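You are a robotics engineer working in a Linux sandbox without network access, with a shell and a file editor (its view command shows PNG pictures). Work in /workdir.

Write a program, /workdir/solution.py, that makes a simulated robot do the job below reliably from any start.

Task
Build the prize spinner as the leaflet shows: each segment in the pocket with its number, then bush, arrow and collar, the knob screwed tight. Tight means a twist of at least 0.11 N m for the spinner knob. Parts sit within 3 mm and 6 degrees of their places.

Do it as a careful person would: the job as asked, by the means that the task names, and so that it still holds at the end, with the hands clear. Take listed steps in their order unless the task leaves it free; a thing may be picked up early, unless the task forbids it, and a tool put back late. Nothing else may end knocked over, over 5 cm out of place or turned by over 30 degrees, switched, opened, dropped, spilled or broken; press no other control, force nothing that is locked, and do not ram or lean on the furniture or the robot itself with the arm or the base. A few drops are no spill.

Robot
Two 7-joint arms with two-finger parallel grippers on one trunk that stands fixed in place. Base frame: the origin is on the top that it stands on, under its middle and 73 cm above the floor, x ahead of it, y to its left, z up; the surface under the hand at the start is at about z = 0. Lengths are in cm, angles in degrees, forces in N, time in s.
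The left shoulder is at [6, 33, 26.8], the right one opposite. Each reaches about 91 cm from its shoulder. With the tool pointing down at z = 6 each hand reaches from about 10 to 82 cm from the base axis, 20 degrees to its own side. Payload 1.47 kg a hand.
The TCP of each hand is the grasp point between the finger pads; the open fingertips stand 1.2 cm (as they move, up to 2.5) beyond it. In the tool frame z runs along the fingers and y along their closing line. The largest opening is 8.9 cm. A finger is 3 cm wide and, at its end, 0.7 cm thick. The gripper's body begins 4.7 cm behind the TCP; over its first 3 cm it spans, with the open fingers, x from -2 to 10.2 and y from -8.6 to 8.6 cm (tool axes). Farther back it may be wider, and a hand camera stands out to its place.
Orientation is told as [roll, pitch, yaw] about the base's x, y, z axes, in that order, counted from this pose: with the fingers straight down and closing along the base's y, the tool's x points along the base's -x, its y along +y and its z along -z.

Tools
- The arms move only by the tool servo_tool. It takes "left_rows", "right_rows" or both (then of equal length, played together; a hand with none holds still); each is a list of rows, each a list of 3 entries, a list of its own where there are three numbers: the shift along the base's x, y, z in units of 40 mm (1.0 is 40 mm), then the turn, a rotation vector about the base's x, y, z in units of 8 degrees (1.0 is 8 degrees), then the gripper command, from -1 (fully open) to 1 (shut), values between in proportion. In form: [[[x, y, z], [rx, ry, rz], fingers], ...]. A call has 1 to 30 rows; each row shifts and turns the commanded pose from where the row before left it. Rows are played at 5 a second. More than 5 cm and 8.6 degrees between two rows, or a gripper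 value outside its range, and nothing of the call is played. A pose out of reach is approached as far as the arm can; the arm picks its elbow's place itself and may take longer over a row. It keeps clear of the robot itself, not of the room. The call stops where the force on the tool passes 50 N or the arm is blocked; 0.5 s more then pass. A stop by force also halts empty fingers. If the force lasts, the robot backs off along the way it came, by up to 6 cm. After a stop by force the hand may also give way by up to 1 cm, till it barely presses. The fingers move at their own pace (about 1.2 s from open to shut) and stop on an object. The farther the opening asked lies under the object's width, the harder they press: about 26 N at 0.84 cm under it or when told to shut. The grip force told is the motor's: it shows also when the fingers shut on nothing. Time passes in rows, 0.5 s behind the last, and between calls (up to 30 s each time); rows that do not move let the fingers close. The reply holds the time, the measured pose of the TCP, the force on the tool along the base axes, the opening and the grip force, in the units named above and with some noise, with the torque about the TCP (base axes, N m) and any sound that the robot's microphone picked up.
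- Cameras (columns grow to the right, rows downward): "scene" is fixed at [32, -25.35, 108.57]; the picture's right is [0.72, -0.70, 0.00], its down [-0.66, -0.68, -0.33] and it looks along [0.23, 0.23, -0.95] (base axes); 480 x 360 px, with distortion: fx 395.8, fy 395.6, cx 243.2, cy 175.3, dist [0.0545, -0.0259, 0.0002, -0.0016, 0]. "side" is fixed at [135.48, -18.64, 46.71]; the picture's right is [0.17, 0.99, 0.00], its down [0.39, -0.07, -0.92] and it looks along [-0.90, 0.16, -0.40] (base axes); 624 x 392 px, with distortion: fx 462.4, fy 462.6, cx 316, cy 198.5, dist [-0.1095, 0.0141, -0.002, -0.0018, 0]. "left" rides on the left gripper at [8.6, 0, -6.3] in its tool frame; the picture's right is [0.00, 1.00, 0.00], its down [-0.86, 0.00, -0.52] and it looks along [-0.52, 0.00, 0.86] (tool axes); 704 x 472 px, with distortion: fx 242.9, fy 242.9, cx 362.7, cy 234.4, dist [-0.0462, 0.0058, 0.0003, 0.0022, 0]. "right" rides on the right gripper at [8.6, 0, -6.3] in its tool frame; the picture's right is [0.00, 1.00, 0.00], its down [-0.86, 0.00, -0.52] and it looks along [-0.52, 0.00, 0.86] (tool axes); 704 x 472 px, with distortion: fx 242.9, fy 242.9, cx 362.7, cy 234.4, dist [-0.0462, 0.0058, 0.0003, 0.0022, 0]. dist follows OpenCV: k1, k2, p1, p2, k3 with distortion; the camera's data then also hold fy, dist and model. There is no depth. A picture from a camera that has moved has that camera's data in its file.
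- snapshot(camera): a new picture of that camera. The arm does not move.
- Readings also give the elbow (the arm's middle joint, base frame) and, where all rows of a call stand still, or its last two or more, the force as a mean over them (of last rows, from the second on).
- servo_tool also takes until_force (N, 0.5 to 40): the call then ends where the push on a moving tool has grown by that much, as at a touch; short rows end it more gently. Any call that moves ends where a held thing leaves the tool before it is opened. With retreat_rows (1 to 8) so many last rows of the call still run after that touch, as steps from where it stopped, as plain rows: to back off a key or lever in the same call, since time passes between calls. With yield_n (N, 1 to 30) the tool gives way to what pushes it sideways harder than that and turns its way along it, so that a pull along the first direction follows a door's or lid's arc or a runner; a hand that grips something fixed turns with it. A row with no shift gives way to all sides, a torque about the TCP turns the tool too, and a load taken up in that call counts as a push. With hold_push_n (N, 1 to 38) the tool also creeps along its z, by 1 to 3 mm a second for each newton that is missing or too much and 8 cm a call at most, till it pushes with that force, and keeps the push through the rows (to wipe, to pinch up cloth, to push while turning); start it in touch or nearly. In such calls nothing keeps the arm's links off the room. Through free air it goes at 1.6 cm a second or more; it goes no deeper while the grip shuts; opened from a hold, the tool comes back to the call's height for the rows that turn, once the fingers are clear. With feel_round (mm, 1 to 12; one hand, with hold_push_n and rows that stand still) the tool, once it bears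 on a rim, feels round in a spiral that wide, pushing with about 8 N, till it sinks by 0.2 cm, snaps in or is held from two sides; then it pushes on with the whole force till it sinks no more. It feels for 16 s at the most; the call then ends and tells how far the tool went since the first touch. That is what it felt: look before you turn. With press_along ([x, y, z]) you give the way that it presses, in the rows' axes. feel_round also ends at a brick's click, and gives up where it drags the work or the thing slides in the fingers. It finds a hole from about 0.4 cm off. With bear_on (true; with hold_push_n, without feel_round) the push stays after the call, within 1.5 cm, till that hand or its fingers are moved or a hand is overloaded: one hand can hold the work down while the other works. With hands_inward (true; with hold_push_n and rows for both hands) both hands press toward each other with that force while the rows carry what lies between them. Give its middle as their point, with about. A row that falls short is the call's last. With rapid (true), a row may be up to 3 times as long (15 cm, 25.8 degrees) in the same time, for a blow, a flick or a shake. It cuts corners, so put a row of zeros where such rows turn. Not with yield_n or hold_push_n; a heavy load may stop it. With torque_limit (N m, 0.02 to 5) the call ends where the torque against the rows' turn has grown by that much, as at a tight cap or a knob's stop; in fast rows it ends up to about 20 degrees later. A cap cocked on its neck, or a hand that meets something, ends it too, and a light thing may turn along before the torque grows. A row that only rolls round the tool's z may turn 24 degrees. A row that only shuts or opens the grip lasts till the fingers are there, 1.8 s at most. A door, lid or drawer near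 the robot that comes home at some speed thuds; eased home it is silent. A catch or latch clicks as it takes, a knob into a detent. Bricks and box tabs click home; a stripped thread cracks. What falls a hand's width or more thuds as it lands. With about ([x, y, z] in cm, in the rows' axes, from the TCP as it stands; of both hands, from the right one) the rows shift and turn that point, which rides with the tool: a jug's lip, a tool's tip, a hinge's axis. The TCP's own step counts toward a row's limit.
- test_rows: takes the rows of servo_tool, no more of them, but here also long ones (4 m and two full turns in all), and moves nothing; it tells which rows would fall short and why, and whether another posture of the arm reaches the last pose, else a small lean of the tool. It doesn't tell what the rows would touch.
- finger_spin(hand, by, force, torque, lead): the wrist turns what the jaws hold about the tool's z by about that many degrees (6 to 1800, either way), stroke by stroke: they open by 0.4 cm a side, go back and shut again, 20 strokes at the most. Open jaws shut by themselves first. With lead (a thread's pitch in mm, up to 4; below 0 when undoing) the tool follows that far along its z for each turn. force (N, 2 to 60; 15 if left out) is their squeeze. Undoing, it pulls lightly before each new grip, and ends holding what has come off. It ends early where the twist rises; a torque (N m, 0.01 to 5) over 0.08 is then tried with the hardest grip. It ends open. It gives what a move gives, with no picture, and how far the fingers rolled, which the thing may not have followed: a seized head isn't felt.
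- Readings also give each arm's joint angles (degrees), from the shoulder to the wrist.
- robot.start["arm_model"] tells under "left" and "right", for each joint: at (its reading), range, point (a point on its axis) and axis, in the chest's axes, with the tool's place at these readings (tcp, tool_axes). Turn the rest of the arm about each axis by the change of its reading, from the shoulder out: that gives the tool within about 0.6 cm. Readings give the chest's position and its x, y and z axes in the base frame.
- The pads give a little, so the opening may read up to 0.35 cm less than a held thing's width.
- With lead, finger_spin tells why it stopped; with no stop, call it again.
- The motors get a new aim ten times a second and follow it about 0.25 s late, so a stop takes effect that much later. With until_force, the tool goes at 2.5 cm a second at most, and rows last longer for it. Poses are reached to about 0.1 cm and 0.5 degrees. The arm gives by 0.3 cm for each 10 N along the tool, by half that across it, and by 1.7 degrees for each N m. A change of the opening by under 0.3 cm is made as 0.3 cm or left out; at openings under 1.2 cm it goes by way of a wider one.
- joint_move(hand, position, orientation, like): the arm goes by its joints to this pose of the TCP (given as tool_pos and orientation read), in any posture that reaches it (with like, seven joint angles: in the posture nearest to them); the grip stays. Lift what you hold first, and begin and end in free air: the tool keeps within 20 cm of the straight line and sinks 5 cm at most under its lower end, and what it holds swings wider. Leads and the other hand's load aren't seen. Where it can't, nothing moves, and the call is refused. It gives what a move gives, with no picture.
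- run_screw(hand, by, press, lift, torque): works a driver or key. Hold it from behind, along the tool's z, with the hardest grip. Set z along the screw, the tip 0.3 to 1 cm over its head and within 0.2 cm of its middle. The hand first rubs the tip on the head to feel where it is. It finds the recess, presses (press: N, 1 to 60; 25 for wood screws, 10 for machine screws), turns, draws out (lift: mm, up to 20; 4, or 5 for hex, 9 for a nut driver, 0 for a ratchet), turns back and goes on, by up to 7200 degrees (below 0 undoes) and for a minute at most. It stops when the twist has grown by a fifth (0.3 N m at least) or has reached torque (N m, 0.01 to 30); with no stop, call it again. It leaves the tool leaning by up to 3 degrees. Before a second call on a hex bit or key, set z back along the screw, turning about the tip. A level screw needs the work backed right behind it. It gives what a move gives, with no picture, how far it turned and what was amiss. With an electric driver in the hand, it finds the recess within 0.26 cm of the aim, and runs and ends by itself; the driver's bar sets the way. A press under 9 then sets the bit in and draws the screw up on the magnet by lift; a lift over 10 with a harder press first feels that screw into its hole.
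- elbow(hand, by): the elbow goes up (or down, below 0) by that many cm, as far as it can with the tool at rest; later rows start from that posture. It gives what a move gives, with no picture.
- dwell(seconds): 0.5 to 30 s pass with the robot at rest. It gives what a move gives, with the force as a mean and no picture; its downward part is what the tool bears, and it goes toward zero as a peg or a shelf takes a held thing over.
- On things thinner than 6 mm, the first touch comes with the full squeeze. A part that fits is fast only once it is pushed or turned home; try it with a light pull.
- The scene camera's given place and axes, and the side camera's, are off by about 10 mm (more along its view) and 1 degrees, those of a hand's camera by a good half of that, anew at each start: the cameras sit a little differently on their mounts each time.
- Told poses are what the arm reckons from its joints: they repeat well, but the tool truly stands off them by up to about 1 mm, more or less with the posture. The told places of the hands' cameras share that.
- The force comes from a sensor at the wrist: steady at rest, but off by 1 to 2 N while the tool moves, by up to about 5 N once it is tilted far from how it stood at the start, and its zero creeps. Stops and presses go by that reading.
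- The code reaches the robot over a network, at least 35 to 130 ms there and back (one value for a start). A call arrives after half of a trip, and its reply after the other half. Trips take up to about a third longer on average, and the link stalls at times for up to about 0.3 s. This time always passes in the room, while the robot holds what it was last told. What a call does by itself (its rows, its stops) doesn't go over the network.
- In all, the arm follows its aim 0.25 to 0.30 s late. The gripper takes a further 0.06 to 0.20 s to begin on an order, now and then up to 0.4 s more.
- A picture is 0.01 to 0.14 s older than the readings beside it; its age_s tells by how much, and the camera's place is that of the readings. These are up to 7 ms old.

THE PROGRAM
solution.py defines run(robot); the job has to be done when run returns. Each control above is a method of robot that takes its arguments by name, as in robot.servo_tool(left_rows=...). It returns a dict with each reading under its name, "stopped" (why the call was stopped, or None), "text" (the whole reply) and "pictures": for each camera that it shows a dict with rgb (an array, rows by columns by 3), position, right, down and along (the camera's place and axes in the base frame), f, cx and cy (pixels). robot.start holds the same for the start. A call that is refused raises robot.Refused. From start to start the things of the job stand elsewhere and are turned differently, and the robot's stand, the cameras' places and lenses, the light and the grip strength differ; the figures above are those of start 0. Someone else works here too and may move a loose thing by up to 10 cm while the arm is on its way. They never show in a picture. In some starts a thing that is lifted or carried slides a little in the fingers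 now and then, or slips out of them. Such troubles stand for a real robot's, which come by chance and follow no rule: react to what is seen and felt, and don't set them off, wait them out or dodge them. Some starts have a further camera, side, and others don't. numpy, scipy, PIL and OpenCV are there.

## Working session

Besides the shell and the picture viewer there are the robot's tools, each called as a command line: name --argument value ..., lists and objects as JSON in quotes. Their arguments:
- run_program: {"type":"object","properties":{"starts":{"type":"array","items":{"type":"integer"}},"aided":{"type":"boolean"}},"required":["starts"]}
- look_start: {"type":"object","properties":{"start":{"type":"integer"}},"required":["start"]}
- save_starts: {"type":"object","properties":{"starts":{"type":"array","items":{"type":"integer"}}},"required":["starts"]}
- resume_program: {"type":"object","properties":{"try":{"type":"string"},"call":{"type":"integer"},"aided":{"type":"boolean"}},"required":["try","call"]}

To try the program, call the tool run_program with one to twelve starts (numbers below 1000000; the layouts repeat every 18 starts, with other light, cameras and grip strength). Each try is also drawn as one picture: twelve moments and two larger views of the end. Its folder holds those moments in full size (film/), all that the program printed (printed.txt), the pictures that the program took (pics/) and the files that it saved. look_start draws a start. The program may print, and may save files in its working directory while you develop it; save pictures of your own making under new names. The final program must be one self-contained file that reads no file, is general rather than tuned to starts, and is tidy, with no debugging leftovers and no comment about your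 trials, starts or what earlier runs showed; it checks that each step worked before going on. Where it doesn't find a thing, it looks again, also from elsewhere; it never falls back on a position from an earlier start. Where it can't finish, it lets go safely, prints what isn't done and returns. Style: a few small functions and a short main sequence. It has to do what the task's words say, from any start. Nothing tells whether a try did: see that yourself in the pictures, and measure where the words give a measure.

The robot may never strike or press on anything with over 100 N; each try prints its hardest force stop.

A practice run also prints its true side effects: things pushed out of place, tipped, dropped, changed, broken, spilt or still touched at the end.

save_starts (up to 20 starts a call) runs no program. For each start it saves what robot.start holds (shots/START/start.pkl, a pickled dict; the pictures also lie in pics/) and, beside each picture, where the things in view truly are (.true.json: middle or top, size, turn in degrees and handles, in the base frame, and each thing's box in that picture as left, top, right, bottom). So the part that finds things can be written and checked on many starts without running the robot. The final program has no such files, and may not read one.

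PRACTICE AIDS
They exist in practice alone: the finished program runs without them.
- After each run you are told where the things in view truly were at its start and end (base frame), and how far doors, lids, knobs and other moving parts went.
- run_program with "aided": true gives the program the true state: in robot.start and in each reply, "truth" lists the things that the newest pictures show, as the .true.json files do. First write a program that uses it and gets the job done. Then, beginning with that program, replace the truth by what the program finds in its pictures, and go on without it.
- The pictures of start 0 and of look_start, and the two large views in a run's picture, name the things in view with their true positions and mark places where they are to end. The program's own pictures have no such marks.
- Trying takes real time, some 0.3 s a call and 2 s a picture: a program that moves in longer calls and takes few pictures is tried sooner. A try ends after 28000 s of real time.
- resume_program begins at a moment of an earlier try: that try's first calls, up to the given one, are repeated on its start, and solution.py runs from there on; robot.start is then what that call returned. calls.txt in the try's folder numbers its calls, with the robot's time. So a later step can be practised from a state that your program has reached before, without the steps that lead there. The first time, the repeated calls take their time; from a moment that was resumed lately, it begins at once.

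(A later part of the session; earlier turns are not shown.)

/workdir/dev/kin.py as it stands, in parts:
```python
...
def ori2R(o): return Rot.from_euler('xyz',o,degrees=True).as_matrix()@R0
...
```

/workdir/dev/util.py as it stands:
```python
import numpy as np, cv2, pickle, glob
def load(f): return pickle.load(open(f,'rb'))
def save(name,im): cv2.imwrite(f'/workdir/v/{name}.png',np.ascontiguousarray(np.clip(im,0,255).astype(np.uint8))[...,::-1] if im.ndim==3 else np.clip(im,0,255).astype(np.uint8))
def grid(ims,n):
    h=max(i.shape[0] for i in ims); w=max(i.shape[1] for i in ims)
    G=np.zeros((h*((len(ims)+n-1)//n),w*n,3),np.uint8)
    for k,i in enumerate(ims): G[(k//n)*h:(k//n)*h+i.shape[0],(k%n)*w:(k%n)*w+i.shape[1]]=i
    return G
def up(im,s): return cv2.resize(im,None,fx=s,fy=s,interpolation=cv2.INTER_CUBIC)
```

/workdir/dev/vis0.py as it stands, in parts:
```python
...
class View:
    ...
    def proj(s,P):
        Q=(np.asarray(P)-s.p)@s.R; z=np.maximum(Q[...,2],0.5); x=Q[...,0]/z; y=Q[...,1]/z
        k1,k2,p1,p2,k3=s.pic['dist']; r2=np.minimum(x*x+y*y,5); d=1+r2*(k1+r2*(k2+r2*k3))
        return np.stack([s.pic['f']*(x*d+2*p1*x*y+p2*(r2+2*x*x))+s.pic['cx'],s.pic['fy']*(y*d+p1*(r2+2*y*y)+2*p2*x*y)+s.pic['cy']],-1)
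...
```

```bash
cd /workdir; R=$(ls -d runs/*|tail -1); grep -E "^(settle|floor|rim|hub|spindle|board|REF)" $R/printed.txt; grep stopped $R/printed.txt | cut -c1-120; python3 - <<EOF
import sys; sys.path.insert(0,'dev')
from util import *; from vis0 import *; from kin import *
out=[]
for k,f in enumerate(sorted(glob.glob('$R/s0*'))):
    d=load(f); v=View(d['pic']); p=np.array(d['read']['right_tool_pos']); R=ori2R(d['read']['right_orientation'])
    if k in(0,3):
        a,z=np.meshgrid(np.arange(-14,14,0.05),np.arange(-28,4,0.05)); P=p+a[...,None]*R[:,0 if k<2 else 1]+z[...,None]*R[:,2]
    else:
        a,z=np.meshgrid(np.arange(-14,14,0.05),np.arange(-28,4,0.05)); P=p+a[...,None]*R[:,0 if k<2 else 1]+z[...,None]*R[:,2]
    uv=v.proj(P).astype(np.float32); im=cv2.remap(d['pic']['rgb'],uv[...,0],uv[...,1],cv2.INTER_CUBIC)
    for i in range(-14,14,2):
        for j in range(-28,4,2): cv2.circle(im,((i+14)*20,(j+28)*20),2 if i==0 or j%10==0 else 1,(255,0,0),-1)
    if k!=1: out.append(cv2.resize(im,None,fx=0.8,fy=0.8,interpolation=cv2.INTER_AREA))
save('o',grid(out,3))
EOF
```

```text
settle (0, 0, 0) [-0.01  0.02  0.01] [0.1, -0.3, -120.0] [-0.01  0.02  0.01] [0.1, -0.3, -120.0] [-0.01  0.02  0.01] [0.1, -0.3, -120.0]
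settle (0, 0, -3) [-0.04 -0.01 -0.06] [0.1, -0.1, -120.0] [ 0.01  0.01 -0.02] [0.1, 0.0, -120.0] [ 0.01  0.01 -0.02] [0.1, 0.0, -120.0]
settle (0.05, 0, 0) [-0.04  0.01 -0.02] [0.1, 0.0, -120.0] [-0.04  0.01 -0.02] [0.1, 0.0, -120.0] [-0.04  0.01 -0.02] [0.1, 0.0, -120.0]
settle (0.05, 0, 0) [ 0.06 -0.01 -0.04] [0.1, -0.1, -120.0] [ 0.05  0.   -0.04] [0.1, 0.0, -120.0] [ 0.05  0.   -0.04] [0.1, 0.0, -120.0]
settle (0, 0.05, 0) [-0.03  0.04 -0.02] [0.1, 0.0, -120.0] [-0.02  0.02 -0.01] [0.1, 0.0, -120.0] [-0.02  0.02 -0.01] [0.1, 0.0, -120.0]
settle (0, -0.1, 0) [-0.02 -0.01  0.  ] [0.1, 0.0, -120.0] [-0.03  0.    0.  ] [0.1, 0.0, -120.0] [-0.03  0.    0.  ] [0.1, 0.0, -120.0]
settle (0, 0, -2) [0.07 0.02 0.04] [0.1, 0.0, -120.0] [ 0.    0.01 -0.03] [0.1, 0.0, -120.0] [ 0.01  0.01 -0.04] [0.1, 0.0, -120.0]
settle (3, 0, 0) [ 0.02  0.01 -0.02] [0.0, -0.1, -120.0] [-0.01 -0.02 -0.01] [0.1, 0.0, -120.0] [-0.01 -0.02 -0.01] [0.1, 0.0, -120.0]
settle (0, 0, 3) [ 0.   -0.02 -0.01] [0.1, 0.0, -120.0] [ 0.02 -0.02 -0.03] [0.1, -0.1, -120.0] [ 0.02 -0.02 -0.02] [0.1, 0.0, -120.0]
settle (-3, 1, 0) [-0.02 -0.01  0.03] [0.2, 0.0, -120.1] [-0.04  0.01 -0.02] [0.1, -0.1, -120.0] [-0.04  0.01 -0.01] [0.1, 0.0, -120.0]
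settle (0, 0, -3) [0.05 0.05 0.12] [0.1, 0.0, -120.0] [-0.04  0.01  0.03] [0.1, 0.0, -120.0] [-0.04  0.01  0.02] [0.1, 0.0, -120.0]
floor 4.81
rim 5.4
hub 8.94
spindle 10.87
board 3.32
move t 68.1 right [48.03, -2.69, 4.81] [0.2, -0.2, -179.7] F [0.4, -0.4, 0.6] T [0.05, 0.06, 0.01] w 1.28 0.1 q [43.3, 2
move t 74.8 right [39.85, -3.87, 5.4] [0.0, 0.0, -134.9] F [0.2, -0.2, 0.9] T [0.02, 0.06, 0.0] w 1.28 0.0 q [42.2, 12.7
move t 79.8 right [47.97, 2.52, 9.04] [0.0, -0.3, -179.7] F [0.5, -0.8, -0.1] T [-0.01, 0.07, 0.0] w 0.12 1.1 q [43.8, 2
move t 82.1 right [48.0, 2.53, 8.94] [0.0, -0.3, -179.7] F [0.1, -2.0, 0.4] T [0.02, 0.04, 0.01] w 0.0 0.0 q [43.8, 24.9
move t 87.6 right [48.06, 4.23, 10.87] [-0.1, -0.1, 179.7] F [0.1, -0.5, 1.1] T [0.04, 0.04, 0.0] w 0.0 0.1 q [44.5, 24.
move t 94.2 right [38.02, -8.64, 3.32] [0.0, -0.1, 179.8] F [-0.1, -1.2, 1.6] T [0.02, 0.01, -0.01] w 0.0 1.0 q [41.1, 9
```

View /workdir/v/o.png

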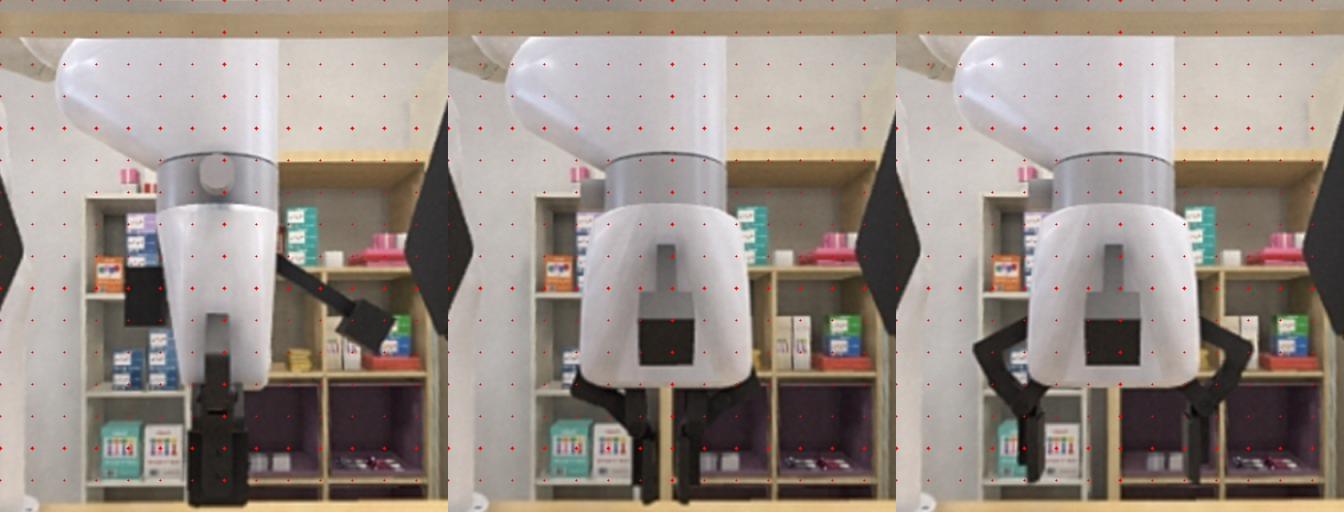

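```bash
cd /workdir
mkdir -p src; cat > src/a_head.py <<'EOF'
"""Builds the prize spinner: eight segments, then bush, arrow, collar and knob.

Lengths are in cm, angles in degrees, poses are 4 x 4 matrices in the base frame.
"""
from dataclasses import dataclass, field

import cv2
import numpy as np
from scipy.ndimage import gaussian_filter1d
from scipy.optimize import least_squares
from scipy.spatial.transform import Rotation


class Trouble(Exception):
    """A step did not work; the message says which."""


# ---------------------------------------------------------------- poses

def shift(x=0.0, y=0.0, z=0.0):
    pose = np.eye(4)
    pose[:3, 3] = x, y, z
    return pose


def turn(x=0.0, y=0.0, z=0.0):
    pose = np.eye(4)
    pose[:3, :3] = Rotation.from_rotvec([x, y, z], degrees=True).as_matrix()
    return pose


def nudge(six):
    return shift(*six[:3]) @ turn(*six[3:])


def inverse(pose):
    return np.linalg.inv(pose)


def carry(pose, points):
    """Points (n, 3) moved by one pose or by each of a stack of poses."""
    return points @ np.swapaxes(pose[..., :3, :3], -1, -2) + pose[..., None, :3, 3]


def turn_between(a, b):
    """Rotation vector, in the outer frame, that takes pose a to pose b."""
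    return Rotation.from_matrix(b[..., :3, :3] @ np.swapaxes(a[..., :3, :3], -1, -2)).as_rotvec(degrees=True)


def apart(a, b):
    return np.linalg.norm(a[:3, 3] - b[:3, 3])


def lean(pose):
    """Angle between the pose's z and straight up."""
    return np.degrees(np.arccos(np.clip(pose[..., 2, 2], -1, 1)))


def heading(pose):
    return np.degrees(np.arctan2(pose[1, 0], pose[0, 0]))


def wrapped(angle):
    return (angle + 180) % 360 - 180


def lattice(xs, ys, zs):
    return np.stack(np.meshgrid(xs, ys, zs), -1).reshape(-1, 3).astype(float)


def arc(radius, degrees):
    return radius * np.c_[np.cos(np.radians(degrees)), np.sin(np.radians(degrees))]


def prism(outline, *heights):
    return np.vstack([np.c_[outline, np.full(len(outline), z)] for z in heights])


def cylinder(radius, *heights, sides=32):
    return prism(arc(radius, np.arange(sides) * 360 / sides), *heights)

EOF
cat > src/d_arm.py <<'EOF'

# ---------------------------------------------------------------- the hand and the room it needs

DOWN = turn(y=180)
CAMERA = shift(8.6, 0, -6.3) @ turn(y=-31.15) @ turn(z=90)
OPEN = 8.9
HAND_BODY = np.vstack([lattice([-2.6, 0, 2.6], [-5, -2.5, 0, 2.5, 5], [-4.5]),
                       lattice([-3.7, 3.7], [-5.2, 0, 5.2], [-10, -15]),
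                       lattice([-5.7], [-1.9, 0, 1.9], [-7.4, -9.4, -11.4]),
                       lattice([7.5, 10.3], [-1.6, 0, 1.6], [-5.6]),
                       lattice([11.3], [-1.6, 1.6], [-8.2])])


def fingertip(width):
    """How far the fingertips stand beyond the TCP at this opening."""
    return np.interp(width, [0, 1.3, 3, 4, 6, OPEN], [2.45, 2.53, 2.49, 2.4, 2.11, 1.21])


def finger_pieces(width):
    """Pad, back and knuckle of each finger as convex pieces in the tool frame."""
    gap, tip = width / 2, fingertip(width)
    across = np.linspace(-1.5, 1.5, 7)
    one = [lattice(across, [gap, gap + 0.7], tip - np.linspace(0, 4.2, 7)),
           lattice(across, [gap + 0.7, gap + 1.3], tip - np.linspace(1.6, 4.6, 4)),
           np.vstack([lattice([-1.5, 1.5], [gap, gap + 2], [tip - 4]),
                      lattice([-1.5, 1.5], [0, 5.3 + 0.4 * width], [-5])])]
    return one + [piece * [1, -1, 1] for piece in one]


class Ground:
    """Height map of all that the hand has to stay above."""
    CELLS, CORNER, SIZE = 8, np.array([-20, -70]), (140, 140)

    def __init__(self):
        self.heights = np.zeros(np.multiply(self.SIZE, self.CELLS), np.float32)
        self.wide = None

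    def add(self, points):
        """Raises the map to the top of a convex piece, sloping as its highest points do."""
        cells = np.round((points[:, :2] - self.CORNER) * self.CELLS).astype(np.int32)
        low = np.maximum(cells.min(0) - 2, 0)
        window = self.heights[low[1]:max(cells[:, 1].max() + 3, 0), low[0]:max(cells[:, 0].max() + 3, 0)]
        if window.size:
            patch = np.zeros_like(window)
            cv2.fillConvexPoly(patch, cv2.convexHull(cells - low.astype(np.int32)), float(points[:, 2].max()))
            np.maximum(window, cv2.dilate(patch, np.ones((3, 3), np.uint8)), out=window)
        self.wide = None

    def gap(self, points, wide=False):
        """Least height of each set of points over the map; wide keeps 1.5 cm off to the sides, too."""
        if wide and self.wide is None:
            self.wide = cv2.dilate(self.heights, np.ones((3 * self.CELLS + 1,) * 2, np.uint8))
        cells = np.clip(np.round((points[..., :2] - self.CORNER) * self.CELLS).astype(int), 0, len(self.heights) - 1)
        return (points[..., 2] - (self.wide if wide else self.heights)[cells[..., 1], cells[..., 0]]).min(-1)


class Arm:
    """One arm: its readings, its kinematics and its moves."""

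    def __init__(self, robot, side):
        self.robot, self.side = robot, side
        model, chest = robot.start["arm_model"][side], np.array(robot.start["chest position"])
        self.at, self.axes = np.array(model["at"]), np.array(model["axis"])
        self.points = np.array(model["point"]) + chest
        self.tool = shift(*(model["tcp"] + chest))
        self.tool[:3, :3] = np.array(model["tool_axes"]).T
        self.lens = np.eye(4)
        self.opening = OPEN
        self.read(robot.start)

    def read(self, reply):
        self.reply = reply
        angles = Rotation.from_euler("xyz", reply[self.side + "_orientation"], degrees=True)
        self.pose = shift(*reply[self.side + "_tool_pos"]) @ turn(*angles.as_rotvec(degrees=True)) @ DOWN
        self.joints = np.array(reply[self.side + "_joint angles"])
        self.width = reply[self.side + "_width"]
        self.force = np.array(reply[self.side + "_ft_force"])
        return reply

    def forward(self, joints):
        """Tool poses, joint points and joint axes for a stack of postures."""
        link = np.tile(np.eye(4), (len(joints), 1, 1))
        points, axes = [], []
        for point, axis, angles in zip(self.points, self.axes, (joints - self.at).T):
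            points.append(link[:, :3, :3] @ point + link[:, :3, 3])
            axes.append(link[:, :3, :3] @ axis)
            step = np.tile(np.eye(4), (len(joints), 1, 1))
            step[:, :3, :3] = Rotation.from_rotvec(np.outer(angles, axis), degrees=True).as_matrix()
            step[:, :3, 3] = point - step[:, :3, :3] @ point
            link = link @ step
        return link @ self.tool, np.stack(points, 1), np.stack(axes, 1)

    def solve(self, poses):
        """Elbow-up postures for a stack of poses, and how far each stays from the joints' ends."""
        reach = poses[:, :3, 3] - 20 * poses[:, :3, 2] - self.points[0]
        joints = np.tile([0.0, 20, 0, 100, 0, 50, 0], (len(poses), 1))
        joints[:, 0] = np.degrees(np.arctan2(reach[:, 1], reach[:, 0])) * np.sign(self.axes[0, 2])
        now, _, axes = self.forward(joints)
        joints[:, 6] = (turn_between(now, poses) * axes[:, 6]).sum(1)
        free = [0, 1, 3, 4, 5, 6]
        for _ in range(16):
            now, points, axes = self.forward(joints)
            miss = np.c_[poses[:, :3, 3] - now[:, :3, 3], 30 * np.radians(turn_between(now, poses))]
            slope = np.concatenate([np.cross(axes, now[:, None, :3, 3] - points), 30 * axes], 2)[:, free]
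            step = np.degrees(np.linalg.solve(slope @ slope.transpose(0, 2, 1) + np.eye(6), slope @ miss[..., None]))
            joints[:, free] += step[..., 0] * np.minimum(1, 25 / (np.abs(step).max(1) + 1e-9))
        joints[:, 6] = wrapped(joints[:, 6])
        low, high = [-150, -100, -1, 34, -130, 8, -162], [150, 100, 1, 176, 130, 165, 162]
        slack = np.minimum(joints - low, high - joints)[:, free].min(1)
        return joints, np.where(np.linalg.norm(miss, axis=1) < 0.1, slack, -90)

    def room(self, poses, joints, ground):
        """Least height of the hand's body and the arm over the ground."""
        points = self.forward(joints)[1]
        links = np.stack([points[:, 3], (points[:, 3] + points[:, 4]) / 2, points[:, 4],
                          poses[:, :3, 3] - 24 * poses[:, :3, 2]], 1)
        skin = np.vstack([cylinder(5, -3, sides=6), [[0, 0, -5.5]]])
        links = (links[:, :, None] + skin).reshape(len(poses), -1, 3)
        return ground.gap(np.concatenate([carry(poses, HAND_BODY), links], 1), wide=True)

    def cost(self, poses, ground, width):
        """How awkward each pose is; infinite where it is out of reach or something is in the way."""
        fingers = ground.gap(carry(poses, np.vstack(finger_pieces(width))))
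        fits = (fingers > 0.04) & (ground.gap(carry(poses, HAND_BODY), wide=True) > 0.4)
        cost = np.full(len(poses), np.inf)
        if fits.any():
            joints, slack = self.solve(poses[fits])
            room = self.room(poses[fits], joints, ground)
            strain = 20 / (np.maximum(slack, 0) + 4) + 3 / np.maximum(room, 0.1) + np.abs(joints[:, 6]) / 300
            cost[fits] = np.where((slack > 0) & (room > 0.4), strain, np.inf)
        return cost

    def way(self, start, goal, spin, stride):
        """Poses along a straight line, with the last joint turning by spin on the way."""
        roll = spin * np.sign(self.axes[6] @ self.tool[:3, 2])
        swing = turn_between(start, goal @ turn(z=-roll))
        total = np.linalg.norm(swing + roll * start[:3, 2]), np.linalg.norm(swing + roll * goal[:3, 2])
        count = int(max(apart(start, goal) / stride, max(total) / 7.5)) + 1
        poses = []
        for part in np.arange(1, count + 1) / count:
            pose = turn(*swing * part) @ start @ turn(z=roll * part)
            pose[:3, 3] = start[:3, 3] + part * (goal[:3, 3] - start[:3, 3])
            poses.append(pose)
        return poses

    def send(self, steps, **options):
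        """Plays steps (shift, rotation vector); gives the reason if the call was stopped."""
        fingers = float(np.clip(1 - 2 * self.opening / OPEN, -1, 1))
        rows = [[(np.array(move) / 4).tolist(), (np.array(spin) / 8).tolist(), fingers] for move, spin in steps]
        for first in range(0, len(rows), 30):
            reply = self.read(self.robot.servo_tool(**{self.side + "_rows": rows[first:first + 30]}, **options))
            if reply["stopped"]:
                return reply["stopped"]
        return None

    def follow(self, poses, rest=0, **options):
        steps = [(b[:3, 3] - a[:3, 3], turn_between(a, b)) for a, b in zip([self.pose] + poses, poses)]
        return self.send(steps + [(np.zeros(3), np.zeros(3))] * rest, **options)

    def go(self, goal, stride=2.0, rest=0, **options):
        """Goes straight to a pose nearby."""
        twist = turn_between(self.pose, goal) @ self.pose[:3, 2] * np.sign(self.axes[6] @ self.tool[:3, 2])
        return self.follow(self.way(self.pose, goal, twist, stride), rest, **options)

    def travel(self, goal, ground, load=None, stride=3.0):
        """Goes to a pose by the lowest way that clears the ground; load: held points in the tool frame."""
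        spin = self.solve(goal[None])[0][0, 6] - self.joints[6]
        low = np.vstack(finger_pieces(self.width) + ([] if load is None else [load]))
        for height in np.arange(min(self.pose[2, 3], goal[2, 3]), 46, 1.0):
            up, over = (shift(z=max(0, height - pose[2, 3])) @ pose for pose in (self.pose, goal))
            across = np.array([up] + self.way(up, over, spin, 1.0))
            if min(ground.gap(carry(across, low), wide=True).min(),
                   ground.gap(carry(across, HAND_BODY), wide=True).min()) > 1.0:
                break
        poses = self.way(self.pose, up, 0, stride) + self.way(up, over, spin, stride) + self.way(over, goal, 0, stride)
        stopped = self.follow(poses, rest=2)
        if stopped or apart(self.pose, goal) > 0.6:
            raise Trouble(f"the {self.side} hand did not get to its place ({stopped})")

    def grip(self, opening):
        self.opening = opening
        self.send([(np.zeros(3), np.zeros(3))])

EOF
cat > dev/e3.py <<'EOF'
import pickle
def workplace():
    g=Ground()
    g.add(lattice([14,82],[-12.7,19.3],[0.9])); g.add(cylinder(12.2,4.5)+[48,4.3,0]); g.add(cylinder(0.5,8.5)+[48,4.3,0])
    g.add(cylinder(5.5,60)); g.add(lattice([16.5,45],[26.5,37],[13.5]))
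    for y in np.arange(20.5,35,0.5): g.add(lattice([44,88],[y,42],[min(27.5,2*(y-20))]))
    for y in(33,-33): g.add(cylinder(7,35)+[6,y,0])
    return g
def look_poses(arm,ground,X,dist=15):
    ray=np.array([0,-0.25,1]);ray/=np.linalg.norm(ray)
    offs=[shift(y=5),shift(y=-5),shift(x=5,z=-1)]
    C=[];pen=[]
    for tilt in(0,15,30):
        for yaw in range(0,360,15):
            T=turn(z=yaw)@turn(y=tilt)@DOWN; cam=T@CAMERA
            T[:3,3]=X-cam[:3,:3]@ray*dist-cam[:3,3]
            C.append([T@o for o in offs]); pen.append(tilt/15)
    C=np.array(C); c=arm.cost(C.reshape(-1,4,4),ground,OPEN).reshape(len(C),-1).max(1)+pen
    return C[c.argmin()],c.min()
def run(robot):
    arms={s:Arm(robot,s) for s in('left','right')}; g=workplace(); T={}; data=[]
    def truth(r):
        t=r.get('truth') or []
        if isinstance(t,dict): t=t.get('things',t)
        for x in t: T[x['name']]=x
    truth(robot.start)
    def snap(a,tag):
        r=robot.snapshot(camera=a.side); truth(r); p=r['pictures'][a.side]
        data.append(dict(tag=tag,side=a.side,pic=p,width=a.width,truth=dict(T),q=a.joints))
    home={'left':shift(28,33,40)@turn(z=130)@DOWN,'right':shift(28,-33,40)@turn(z=-130)@DOWN}
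    for s,a in arms.items(): a.travel(home[s],g)
    for s,a in arms.items():
        sg=1 if s=='left' else -1
        a.travel(shift(48,-3 if s=='right' else 6,30)@turn(z=90*sg*(3 if s=='right' else 1))@turn(y=15)@DOWN,g); snap(a,'survey')
        for yaw in ((90,180,270) if s=='left' else (-270,-180,-90,0)):
            a.travel(shift(48,4.3,13)@turn(z=yaw)@shift(x=3)@turn(y=10)@DOWN,g); snap(a,'calib')
        if s=='right':
            for x in(24,62): a.travel(shift(x,2,20)@turn(z=-180)@turn(y=15)@DOWN,g); snap(a,'survey')
        for name in (['red','blue','purple'] if s=='left' else ['arrow','yellow','orange','teal','bush','collar','knob']):
            key=[k for k in T if name in k.split()]
            if not key: print('no',name); continue
            P,c=look_poses(a,g,np.array(T[key[0]]['centre']))
            if not np.isfinite(c): print('cannot',name); continue
            for p in P[:2 if 'segment' in key[0] else 3]:
                try: a.travel(p,g); snap(a,name)
                except Trouble as e: print(name,e,a.joints,a.reply['text'][-300:])
        a.travel(home[s],g)
    pickle.dump(data,open('data.pkl','wb'))
    print('maxj3',max(abs(d['q'][2]) for d in data))
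EOF
cat src/a_head.py src/d_arm.py dev/e3.py > solution.py
python3 - <<'EOF'
import pickle,time,numpy as np
exec(open('solution.py').read())
class R: start=pickle.load(open('shots/0/start.pkl','rb'))
np.set_printoptions(precision=3,suppress=True,linewidth=150)
print(CAMERA)
g=workplace()
for s in('left','right'):
    a=Arm(R,s)
    for X in [(83.5,-1.3,2),(82.5,14.9,2),(14.6,20.6,2),(12.4,-7,1),(79,-12,1.5),(13.3,-0.8,2),(25,-15,1)]:
        t=time.time(); P,c=look_poses(a,g,np.array(X)); print(s,X,round(c,2),P[0][:3,3],heading(P[0]@DOWN).round(),a.solve(P)[0][0].round(),round(time.time()-t,2))
    P=[shift(48,4.3,13)@turn(z=yaw)@shift(x=3)@turn(y=10)@DOWN for yaw in(0,90,180,270)]; print(a.solve(np.array(P)))
EOF
```

```text
[[ 0.    -0.856 -0.517  8.6  ]
 [ 1.     0.     0.     0.   ]
 [ 0.    -0.517  0.856 -6.3  ]
 [ 0.     0.     0.     1.   ]]
left (83.5, -1.3, 2) 3.44 [74.56   0.569  6.866] 135.0 [ 24.  52.   0.  77.  25.  25. -41.] 0.05
left (82.5, 14.9, 2) 3.44 [78.381  6.748  6.866] -150.0 [ 26.  63.   0.  54. -32.  50.  74.] 0.03
left (14.6, 20.6, 2) inf [18.786 25.6   10.036] 0.0 [  30.  -79.    0.  186.   -0.   73. -150.] 0.02
left (12.4, -7, 1) 2.34 [17.02  -0.586  7.679] 15.0 [  65.   -4.    0.  149.   24.   39. -119.] 0.03
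left (79, -12, 1.5) 3.47 [ 69.881 -12.509   6.366] 150.0 [36. 57.  0. 70. -7. 24. 12.] 0.04
left (13.3, -0.8, 2) 3.73 [19.389  6.008  6.866] 15.0 [  48.   -3.    0.  151.   34.   52. -144.] 0.03
left (25, -15, 1) 0.81 [ 19.087 -12.251   9.036] 105.0 [ 74.  12.   0. 127.  -0.  41.  -1.] 0.04
(array([[  30.537,   24.321,    0.   ,   99.925,    5.609,   64.498, -152.27 ],
       [  28.568,    8.564,    0.   ,  125.256,   13.142,   42.117,  -70.891],
       [  38.212,    5.544,    0.   ,  130.1  ,  -10.303,   36.916,   46.054],
       [  40.016,   21.334,    0.   ,  104.826,   -8.781,   60.601,  134.781]]), array([ 9.73 , 34.117, 28.916, 27.219]))
right (83.5, -1.3, 2) 3.48 [ 81.631 -10.24    6.866] -135.0 [ 14.  61.   0.  59.  26.  36. -49.] 0.04
right (82.5, 14.9, 2) inf [86.686 19.9   10.036] 0.0 [  33.   87.    0.    0.    0.   84. -147.] 0.03
right (14.6, 20.6, 2) 3.44 [23.54  18.731  6.866] -45.0 [  64.   24.    0.  117.   49.   39. -110.] 0.02
right (12.4, -7, 1) 3.3 [17.02  -0.586  7.679] 15.0 [  65.   -2.    0.  146.   16.   47. -142.] 0.03
right (79, -12, 1.5) 1.87 [ 74.38  -18.414   8.179] -165.0 [12. 44.  0. 83.  1. 38. -4.] 0.04
right (13.3, -0.8, 2) 3.78 [21.977  2.051  6.866] -15.0 [  52.    9.    0.  136.   35.   53. -139.] 0.03
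right (25, -15, 1) 2.99 [ 29.186 -10.      9.036] 0.0 [  45.  -13.    0.  157.    0.   37. -135.] 0.04
(array([[  37.41 ,   33.616,    0.   ,   85.522,    6.491,   68.957, -145.348],
       [  46.357,   32.492,    0.   ,   87.46 ,   -7.452,   67.491,  139.666],
       [  45.846,   15.332,    0.   ,  116.65 ,  -10.829,   41.525,   53.56 ],
       [  36.796,   16.316,    0.   ,  114.97 ,   11.703,   43.283,  -61.356]]), array([16.652, 22.334, 33.525, 35.283]))
```

run_program --starts '[0,3]' --aided true

```text
start 0: the program ran to its end; ended at 156 s after 78 calls; force stops 0; side effects: none; picture: runs/005_start0/film.png
truly, at the start (base frame, cm): red spinner segment middle [66.5, 13.5, 2.0], turned 6.0 degrees; yellow spinner segment middle [29.5, 2.0, 2.0], turned -8.0 degrees; blue spinner segment middle [77.0, 13.5, 2.0], turned 4.0 degrees; orange spinner segment middle [19.0, 2.0, 2.0], turned 7.0 degrees; green spinner segment middle [66.5, 2.0, 2.0], turned -5.0 degrees; pink spinner segment middle [29.5, 13.5, 2.0], turned 8.0 degrees; teal spinner segment middle [17.3, 13.4, 2.0], turned -158.0 degrees; purple spinner segment middle [79.8, 1.7, 2.0], turned 88.0 degrees; spinner bush middle [12.4, -7.1, 1.0], turned -85.0 degrees; spinner arrow middle [75.2, -14.1, 1.4], turned -32.0 degrees; spinner collar middle [25.0, -12.6, 1.4], turned -112.0 degrees; spinner knob middle [19.3, -8.7, 1.8], turned 101.0 degrees; favour jar lid middle [40.0, 31.5, 8.1], turned 180.0 degrees; favour jar middle [40.0, 31.5, 4.3], turned -180.0 degrees; kraft party bag middle [24.0, 31.5, 5.9]; prize spinner base middle [48.0, 3.8, 4.7], turned 0.0 degrees
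truly, at the end (base frame, cm): red spinner segment middle [66.5, 13.5, 2.0], turned 6.0 degrees; yellow spinner segment middle [29.5, 2.0, 2.0], turned -8.0 degrees; blue spinner segment middle [77.0, 13.5, 2.0], turned 4.0 degrees; orange spinner segment middle [19.0, 2.0, 2.0], turned 7.0 degrees; green spinner segment middle [66.5, 2.0, 2.0], turned -5.0 degrees; pink spinner segment middle [29.5, 13.5, 2.0], turned 8.0 degrees; teal spinner segment middle [17.3, 13.4, 2.0], turned -158.0 degrees; purple spinner segment middle [79.8, 1.7, 2.0], turned 88.0 degrees; spinner bush middle [12.4, -7.1, 1.0], turned -85.0 degrees; spinner arrow middle [75.2, -14.1, 1.4], turned -32.0 degrees; spinner collar middle [25.0, -12.6, 1.4], turned -112.0 degrees; spinner knob middle [19.3, -8.7, 1.8], turned 101.0 degrees; favour jar lid middle [40.0, 31.5, 8.1], turned 180.0 degrees; kraft party bag middle [24.0, 31.5, 5.9]; favour jar middle [40.0, 31.5, 4.3], turned -180.0 degrees
maxj3 161.7

start 3: the program ran to its end; ended at 134 s after 74 calls; force stops 0; side effects: none; picture: runs/005_start3/film.png
truly, at the start (base frame, cm): red spinner segment middle [66.5, 13.6, 2.0], turned 6.0 degrees; yellow spinner segment middle [29.5, 2.0, 2.0], turned -8.0 degrees; blue spinner segment middle [80.8, 12.9, 2.0], turned 71.0 degrees; orange spinner segment middle [13.3, -0.8, 1.8], turned -23.0 degrees; green spinner segment middle [66.5, 2.1, 2.0], turned -5.0 degrees; pink spinner segment middle [29.5, 13.5, 2.0], turned 8.0 degrees; teal spinner segment middle [15.5, 15.9, 2.0], turned 16.0 degrees; purple spinner segment middle [77.0, 2.1, 2.0], turned 3.0 degrees; spinner bush middle [32.0, -7.7, 2.0], turned 0.0 degrees; spinner arrow middle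 [70.7, -7.2, 1.6], turned 0.0 degrees; spinner collar middle [14.4, -11.5, 1.4], turned 124.0 degrees; spinner knob middle [27.5, -10.2, 1.8], turned 21.0 degrees; favour jar lid middle [40.0, 31.5, 8.1], turned -180.0 degrees; favour jar middle [40.0, 31.5, 4.3], turned -180.0 degrees; leaflet middle [66.0, 31.1, 13.3], turned 0.0 degrees; kraft party bag middle [24.0, 31.5, 5.9]
truly, at the end (base frame, cm): red spinner segment middle [66.5, 13.6, 2.0], turned 6.0 degrees; yellow spinner segment middle [29.5, 2.0, 2.0], turned -8.0 degrees; blue spinner segment middle [80.8, 12.9, 2.0], turned 71.0 degrees; orange spinner segment middle [13.3, -0.8, 1.8], turned -23.0 degrees; green spinner segment middle [66.5, 2.1, 2.0], turned -5.0 degrees; pink spinner segment middle [29.5, 13.5, 2.0], turned 8.0 degrees; teal spinner segment middle [15.5, 15.9, 2.0], turned 16.0 degrees; purple spinner segment middle [77.0, 2.1, 2.0], turned 3.0 degrees; spinner bush middle [32.0, -7.7, 2.0], turned 0.0 degrees; spinner arrow middle [70.7, -7.2, 1.6], turned 0.0 degrees; spinner collar middle [14.4, -11.5, 1.4], turned 124.0 degrees; spinner knob middle [27.5, -10.2, 1.8], turned 21.0 degrees; favour jar lid middle [40.0, 31.5, 8.1], turned -180.0 degrees; kraft party bag middle [24.0, 31.5, 5.9]; favour jar middle [40.0, 31.5, 4.3], turned -180.0 degrees
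maxj3 149.6
```

```bash
cd /workdir; ls runs; ls -la runs/*_start3/
```

```text
002_start0
003_start0
004_start0
005_start0
005_start3
total 35756
drwxr-xr-x 4 agent agent     4096 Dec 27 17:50 .
drwxr-xr-x 7 agent agent     4096 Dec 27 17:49 ..
-rw-r--r-- 1 agent agent     1497 Jan  1  1970 calls.txt
-rw-r--r-- 1 agent agent 34998736 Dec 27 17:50 data.pkl
drwxr-xr-x 2 agent agent     4096 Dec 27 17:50 film
-rw-r--r-- 1 agent agent  1568910 Jan  1  1970 film.png
drwxr-xr-x 2 agent agent     4096 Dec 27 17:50 pics
-rw-r--r-- 1 agent agent       12 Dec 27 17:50 printed.txt
-rw-r--r-- 1 agent agent    14699 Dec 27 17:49 solution.py
```

```bash
cd /workdir; df -h . | tail -1; python3 - <<'EOF'
import sys; sys.path.insert(0,'dev')
from util import *
for s in(0,3):
    for d in load(f'runs/005_start{s}/data.pkl'): print(d['side'][0],d['tag'],d['q'].round().astype(int).tolist(),end=' | ')
    print()
EOF
```

```text
/dev/vda        252G  1.6G   80G   2% /
l survey [17, -2, 10, 110, 15, 66, -68] | l calib [18, 9, 11, 126, 11, 42, -69] | l calib [32, 6, 6, 130, -11, 37, 46] | l calib [42, 22, -2, 105, -8, 61, 134] | l red [19, 42, 7, 77, -5, 60, 56] | l red [12, 27, 6, 102, -3, 50, 50] | l blue [22, 49, 3, 72, -16, 49, 48] | l blue [14, 37, 2, 93, -15, 38, 42] | l purple [-10, 52, 37, 88, -13, 26, -40] | l purple [-7, 67, 36, 58, -12, 42, -49] | r survey [3, 22, 48, 83, -25, 94, 141] | r calib [13, 41, 45, 86, -36, 74, 156] | r calib [-13, 33, 66, 114, -48, 55, 78] | r calib [-30, 56, 82, 111, -56, 63, -17] | r calib [-10, 68, 83, 82, -58, 90, -111] | r survey [-54, 27, 128, 139, -41, 62, 98] | r survey [-4, 42, 56, 83, -50, 65, 60] | r arrow [-31, 52, 54, 92, -55, 47, 27] | r arrow [-21, 52, 54, 92, -57, 48, 37] | r arrow [-19, 56, 52, 78, -53, 54, 27] | r yellow [-50, 32, 100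, 144, -42, 50, 36] | r yellow [-30, 24, 95, 141, -35, 46, 46] | r orange [-37, 42, 98, 143, -51, 57, -7] | r orange [-45, 40, 115, 156, -46, 54, 2] | r teal [8, 29, 64, 121, -34, 51, -27] | r teal [-8, 17, 86, 138, -25, 44, -24] | r bush [-26, 68, 93, 141, -57, 73, -86] | r bush [-50, 72, 99, 154, -58, 78, -95] | r bush [-40, 69, 104, 154, -53, 75, -85] | r collar [-99, 25, 157, 164, -15, 40, 161] | r collar [-98, 13, 143, 153, -13, 38, 145] | r collar [-108, 31, 150, 165, -21, 45, 152] | r knob [-89, 26, 162, 164, -12, 41, 159] | r knob [-92, 13, 151, 153, -10, 39, 143] | r knob [-98, 31, 155, 165, -18, 45, 148] | 
l survey [45, -2, -17, 110, 14, 65, -67] | l calib [43, 9, -15, 125, 17, 43, -74] | l calib [57, 6, -19, 130, -7, 37, 43] | l calib [70, 25, -34, 105, 6, 60, 124] | l red [36, 44, -17, 77, 14, 61, 46] | l red [35, 29, -20, 102, 12, 52, 40] | l blue [31, 52, -15, 69, 8, 46, 18] | l blue [23, 45, -14, 81, 9, 40, 9] | l purple [30, 46, -5, 79, 6, 41, -7] | l purple [21, 48, -3, 74, 8, 44, -16] | r survey [11, 19, 37, 84, -21, 92, 139] | r calib [20, 37, 35, 86, -28, 72, 152] | r calib [-4, 26, 55, 115, -38, 49, 72] | r calib [-27, 45, 75, 112, -45, 55, -24] | r calib [-9, 63, 77, 82, -52, 86, -113] | r survey [-61, 24, 135, 139, -37, 60, 95] | r survey [-109, -40, 130, 84, 26, 57, 19] | r arrow [-137, -50, 141, 75, 32, 66, -13] | r arrow [-131, -52, 143, 70, 31, 67, -4] | r arrow [-144, -64, 144, 46, 32, 78, -4] | r yellow [-90, 8, 139, 147, -9, 39, 12] | r yellow [-80, 3, 144, 143, -2, 39, 21] | r orange [-96, -12, 148, 135, 42, 56, -144] | r orange [-95, 6, 141, 154, 29, 50, -142] | r teal [-79, -24, 150, 111, 16, 49, -88] | r teal [-68, -7, 144, 134, 6, 41, -78] | r bush [-105, 20, 138, 156, -21, 41, 6] | r bush [-97, 18, 148, 156, -14, 40, 19] | r bush [-94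, 10, 138, 147, -10, 42, 7] | r collar [-67, 20, 119, 155, -8, 45, -120] | r collar [-94, 39, 127, 167, -25, 54, -119] | r collar [-84, 39, 134, 165, -17, 54, -110] | r knob [-73, 10, 120, 146, -13, 39, -123] | r knob [-93, 28, 125, 157, -33, 46, -120] | r knob [-88, 28, 133, 158, -29, 46, -110] | 
```

```bash
cd /workdir; python3 - <<'EOF'
import re
s=open('src/d_arm.py').read()
a=s.index('    def way(self'); b=s.index('    def send(self')
s=s[:a]+s[b:]
a=s.index('    def follow(self'); b=s.index('    def grip(self')
s=s[:a]+'''    def step(self, move, spin=(0, 0, 0), stride=2.0, rest=0, **options):
        """Shifts and turns the hand evenly, then stands still for some rows."""
        count = int(max(np.linalg.norm(move) / stride, np.linalg.norm(spin) / 7)) + 1
        still = [(np.zeros(3), np.zeros(3))] * rest
        return self.send([(np.divide(move, count), np.divide(spin, count))] * count + still, **options)

    def go(self, goal, **options):
        """Goes straight to a pose nearby."""
        return self.step(goal[:3, 3] - self.pose[:3, 3], turn_between(self.pose, goal), **options)

    def clears(self, poses, ground, load):
        low = np.vstack(finger_pieces(self.width) + load)
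        return min(ground.gap(carry(poses, low), wide=True).min(),
                   ground.gap(carry(poses, HAND_BODY), wide=True).min()) > 0.8

    def travel(self, goal, ground, load=()):
        """Goes to a pose over the lowest way that clears the ground; load: held pieces in the tool frame."""
        posture = self.solve(goal[None])[0][0]
        near = apart(self.pose, goal) < 12 and np.abs(posture - self.joints).max() < 25
        for height in np.arange(min(self.pose[2, 3], goal[2, 3]), 46):
            up, over = (shift(z=max(0, height - pose[2, 3])) @ pose for pose in (self.pose, goal))
            first, last = self.solve(np.array([up, over]))[0]
            first[6] = self.joints[6] + wrapped(first[6] - self.joints[6])
            if self.clears(self.forward(np.linspace(first, last, 40))[0], ground, list(load)):
                break
        stopped = apart(self.pose, up) > 0.1 and self.go(up)
        if not stopped and not near:
            angles = Rotation.from_matrix((over @ inverse(DOWN))[:3, :3]).as_euler("xyz", degrees=True)
            stopped = self.read(self.robot.joint_move(hand=self.side, position=over[:3, 3].tolist(),
                                                      orientation=angles.tolist(), like=last.tolist()))["stopped"]
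        elif not stopped and apart(over, goal) > 0.1:
            stopped = self.go(over)
        if stopped or self.go(goal, rest=2) or apart(self.pose, goal) > 0.6:
            raise Trouble(f"the {self.side} hand did not get to its place")

'''+s[b:]
open('src/d_arm.py','w').write(s)
EOF
cat src/a_head.py src/d_arm.py dev/e3.py > solution.py
python3 - <<'EOF'
import sys; sys.path.insert(0,'dev')
from util import *
D=load('runs/005_start3/data.pkl')
ims=[d['pic']['rgb'] for d in D]
save('o',grid([cv2.resize(ims[i],None,fx=0.6,fy=0.6,interpolation=cv2.INTER_AREA) for i in (0,10,15,16,6,17,22,24,26,29,31,32)],3))
EOF
```

```text
(no output)
```

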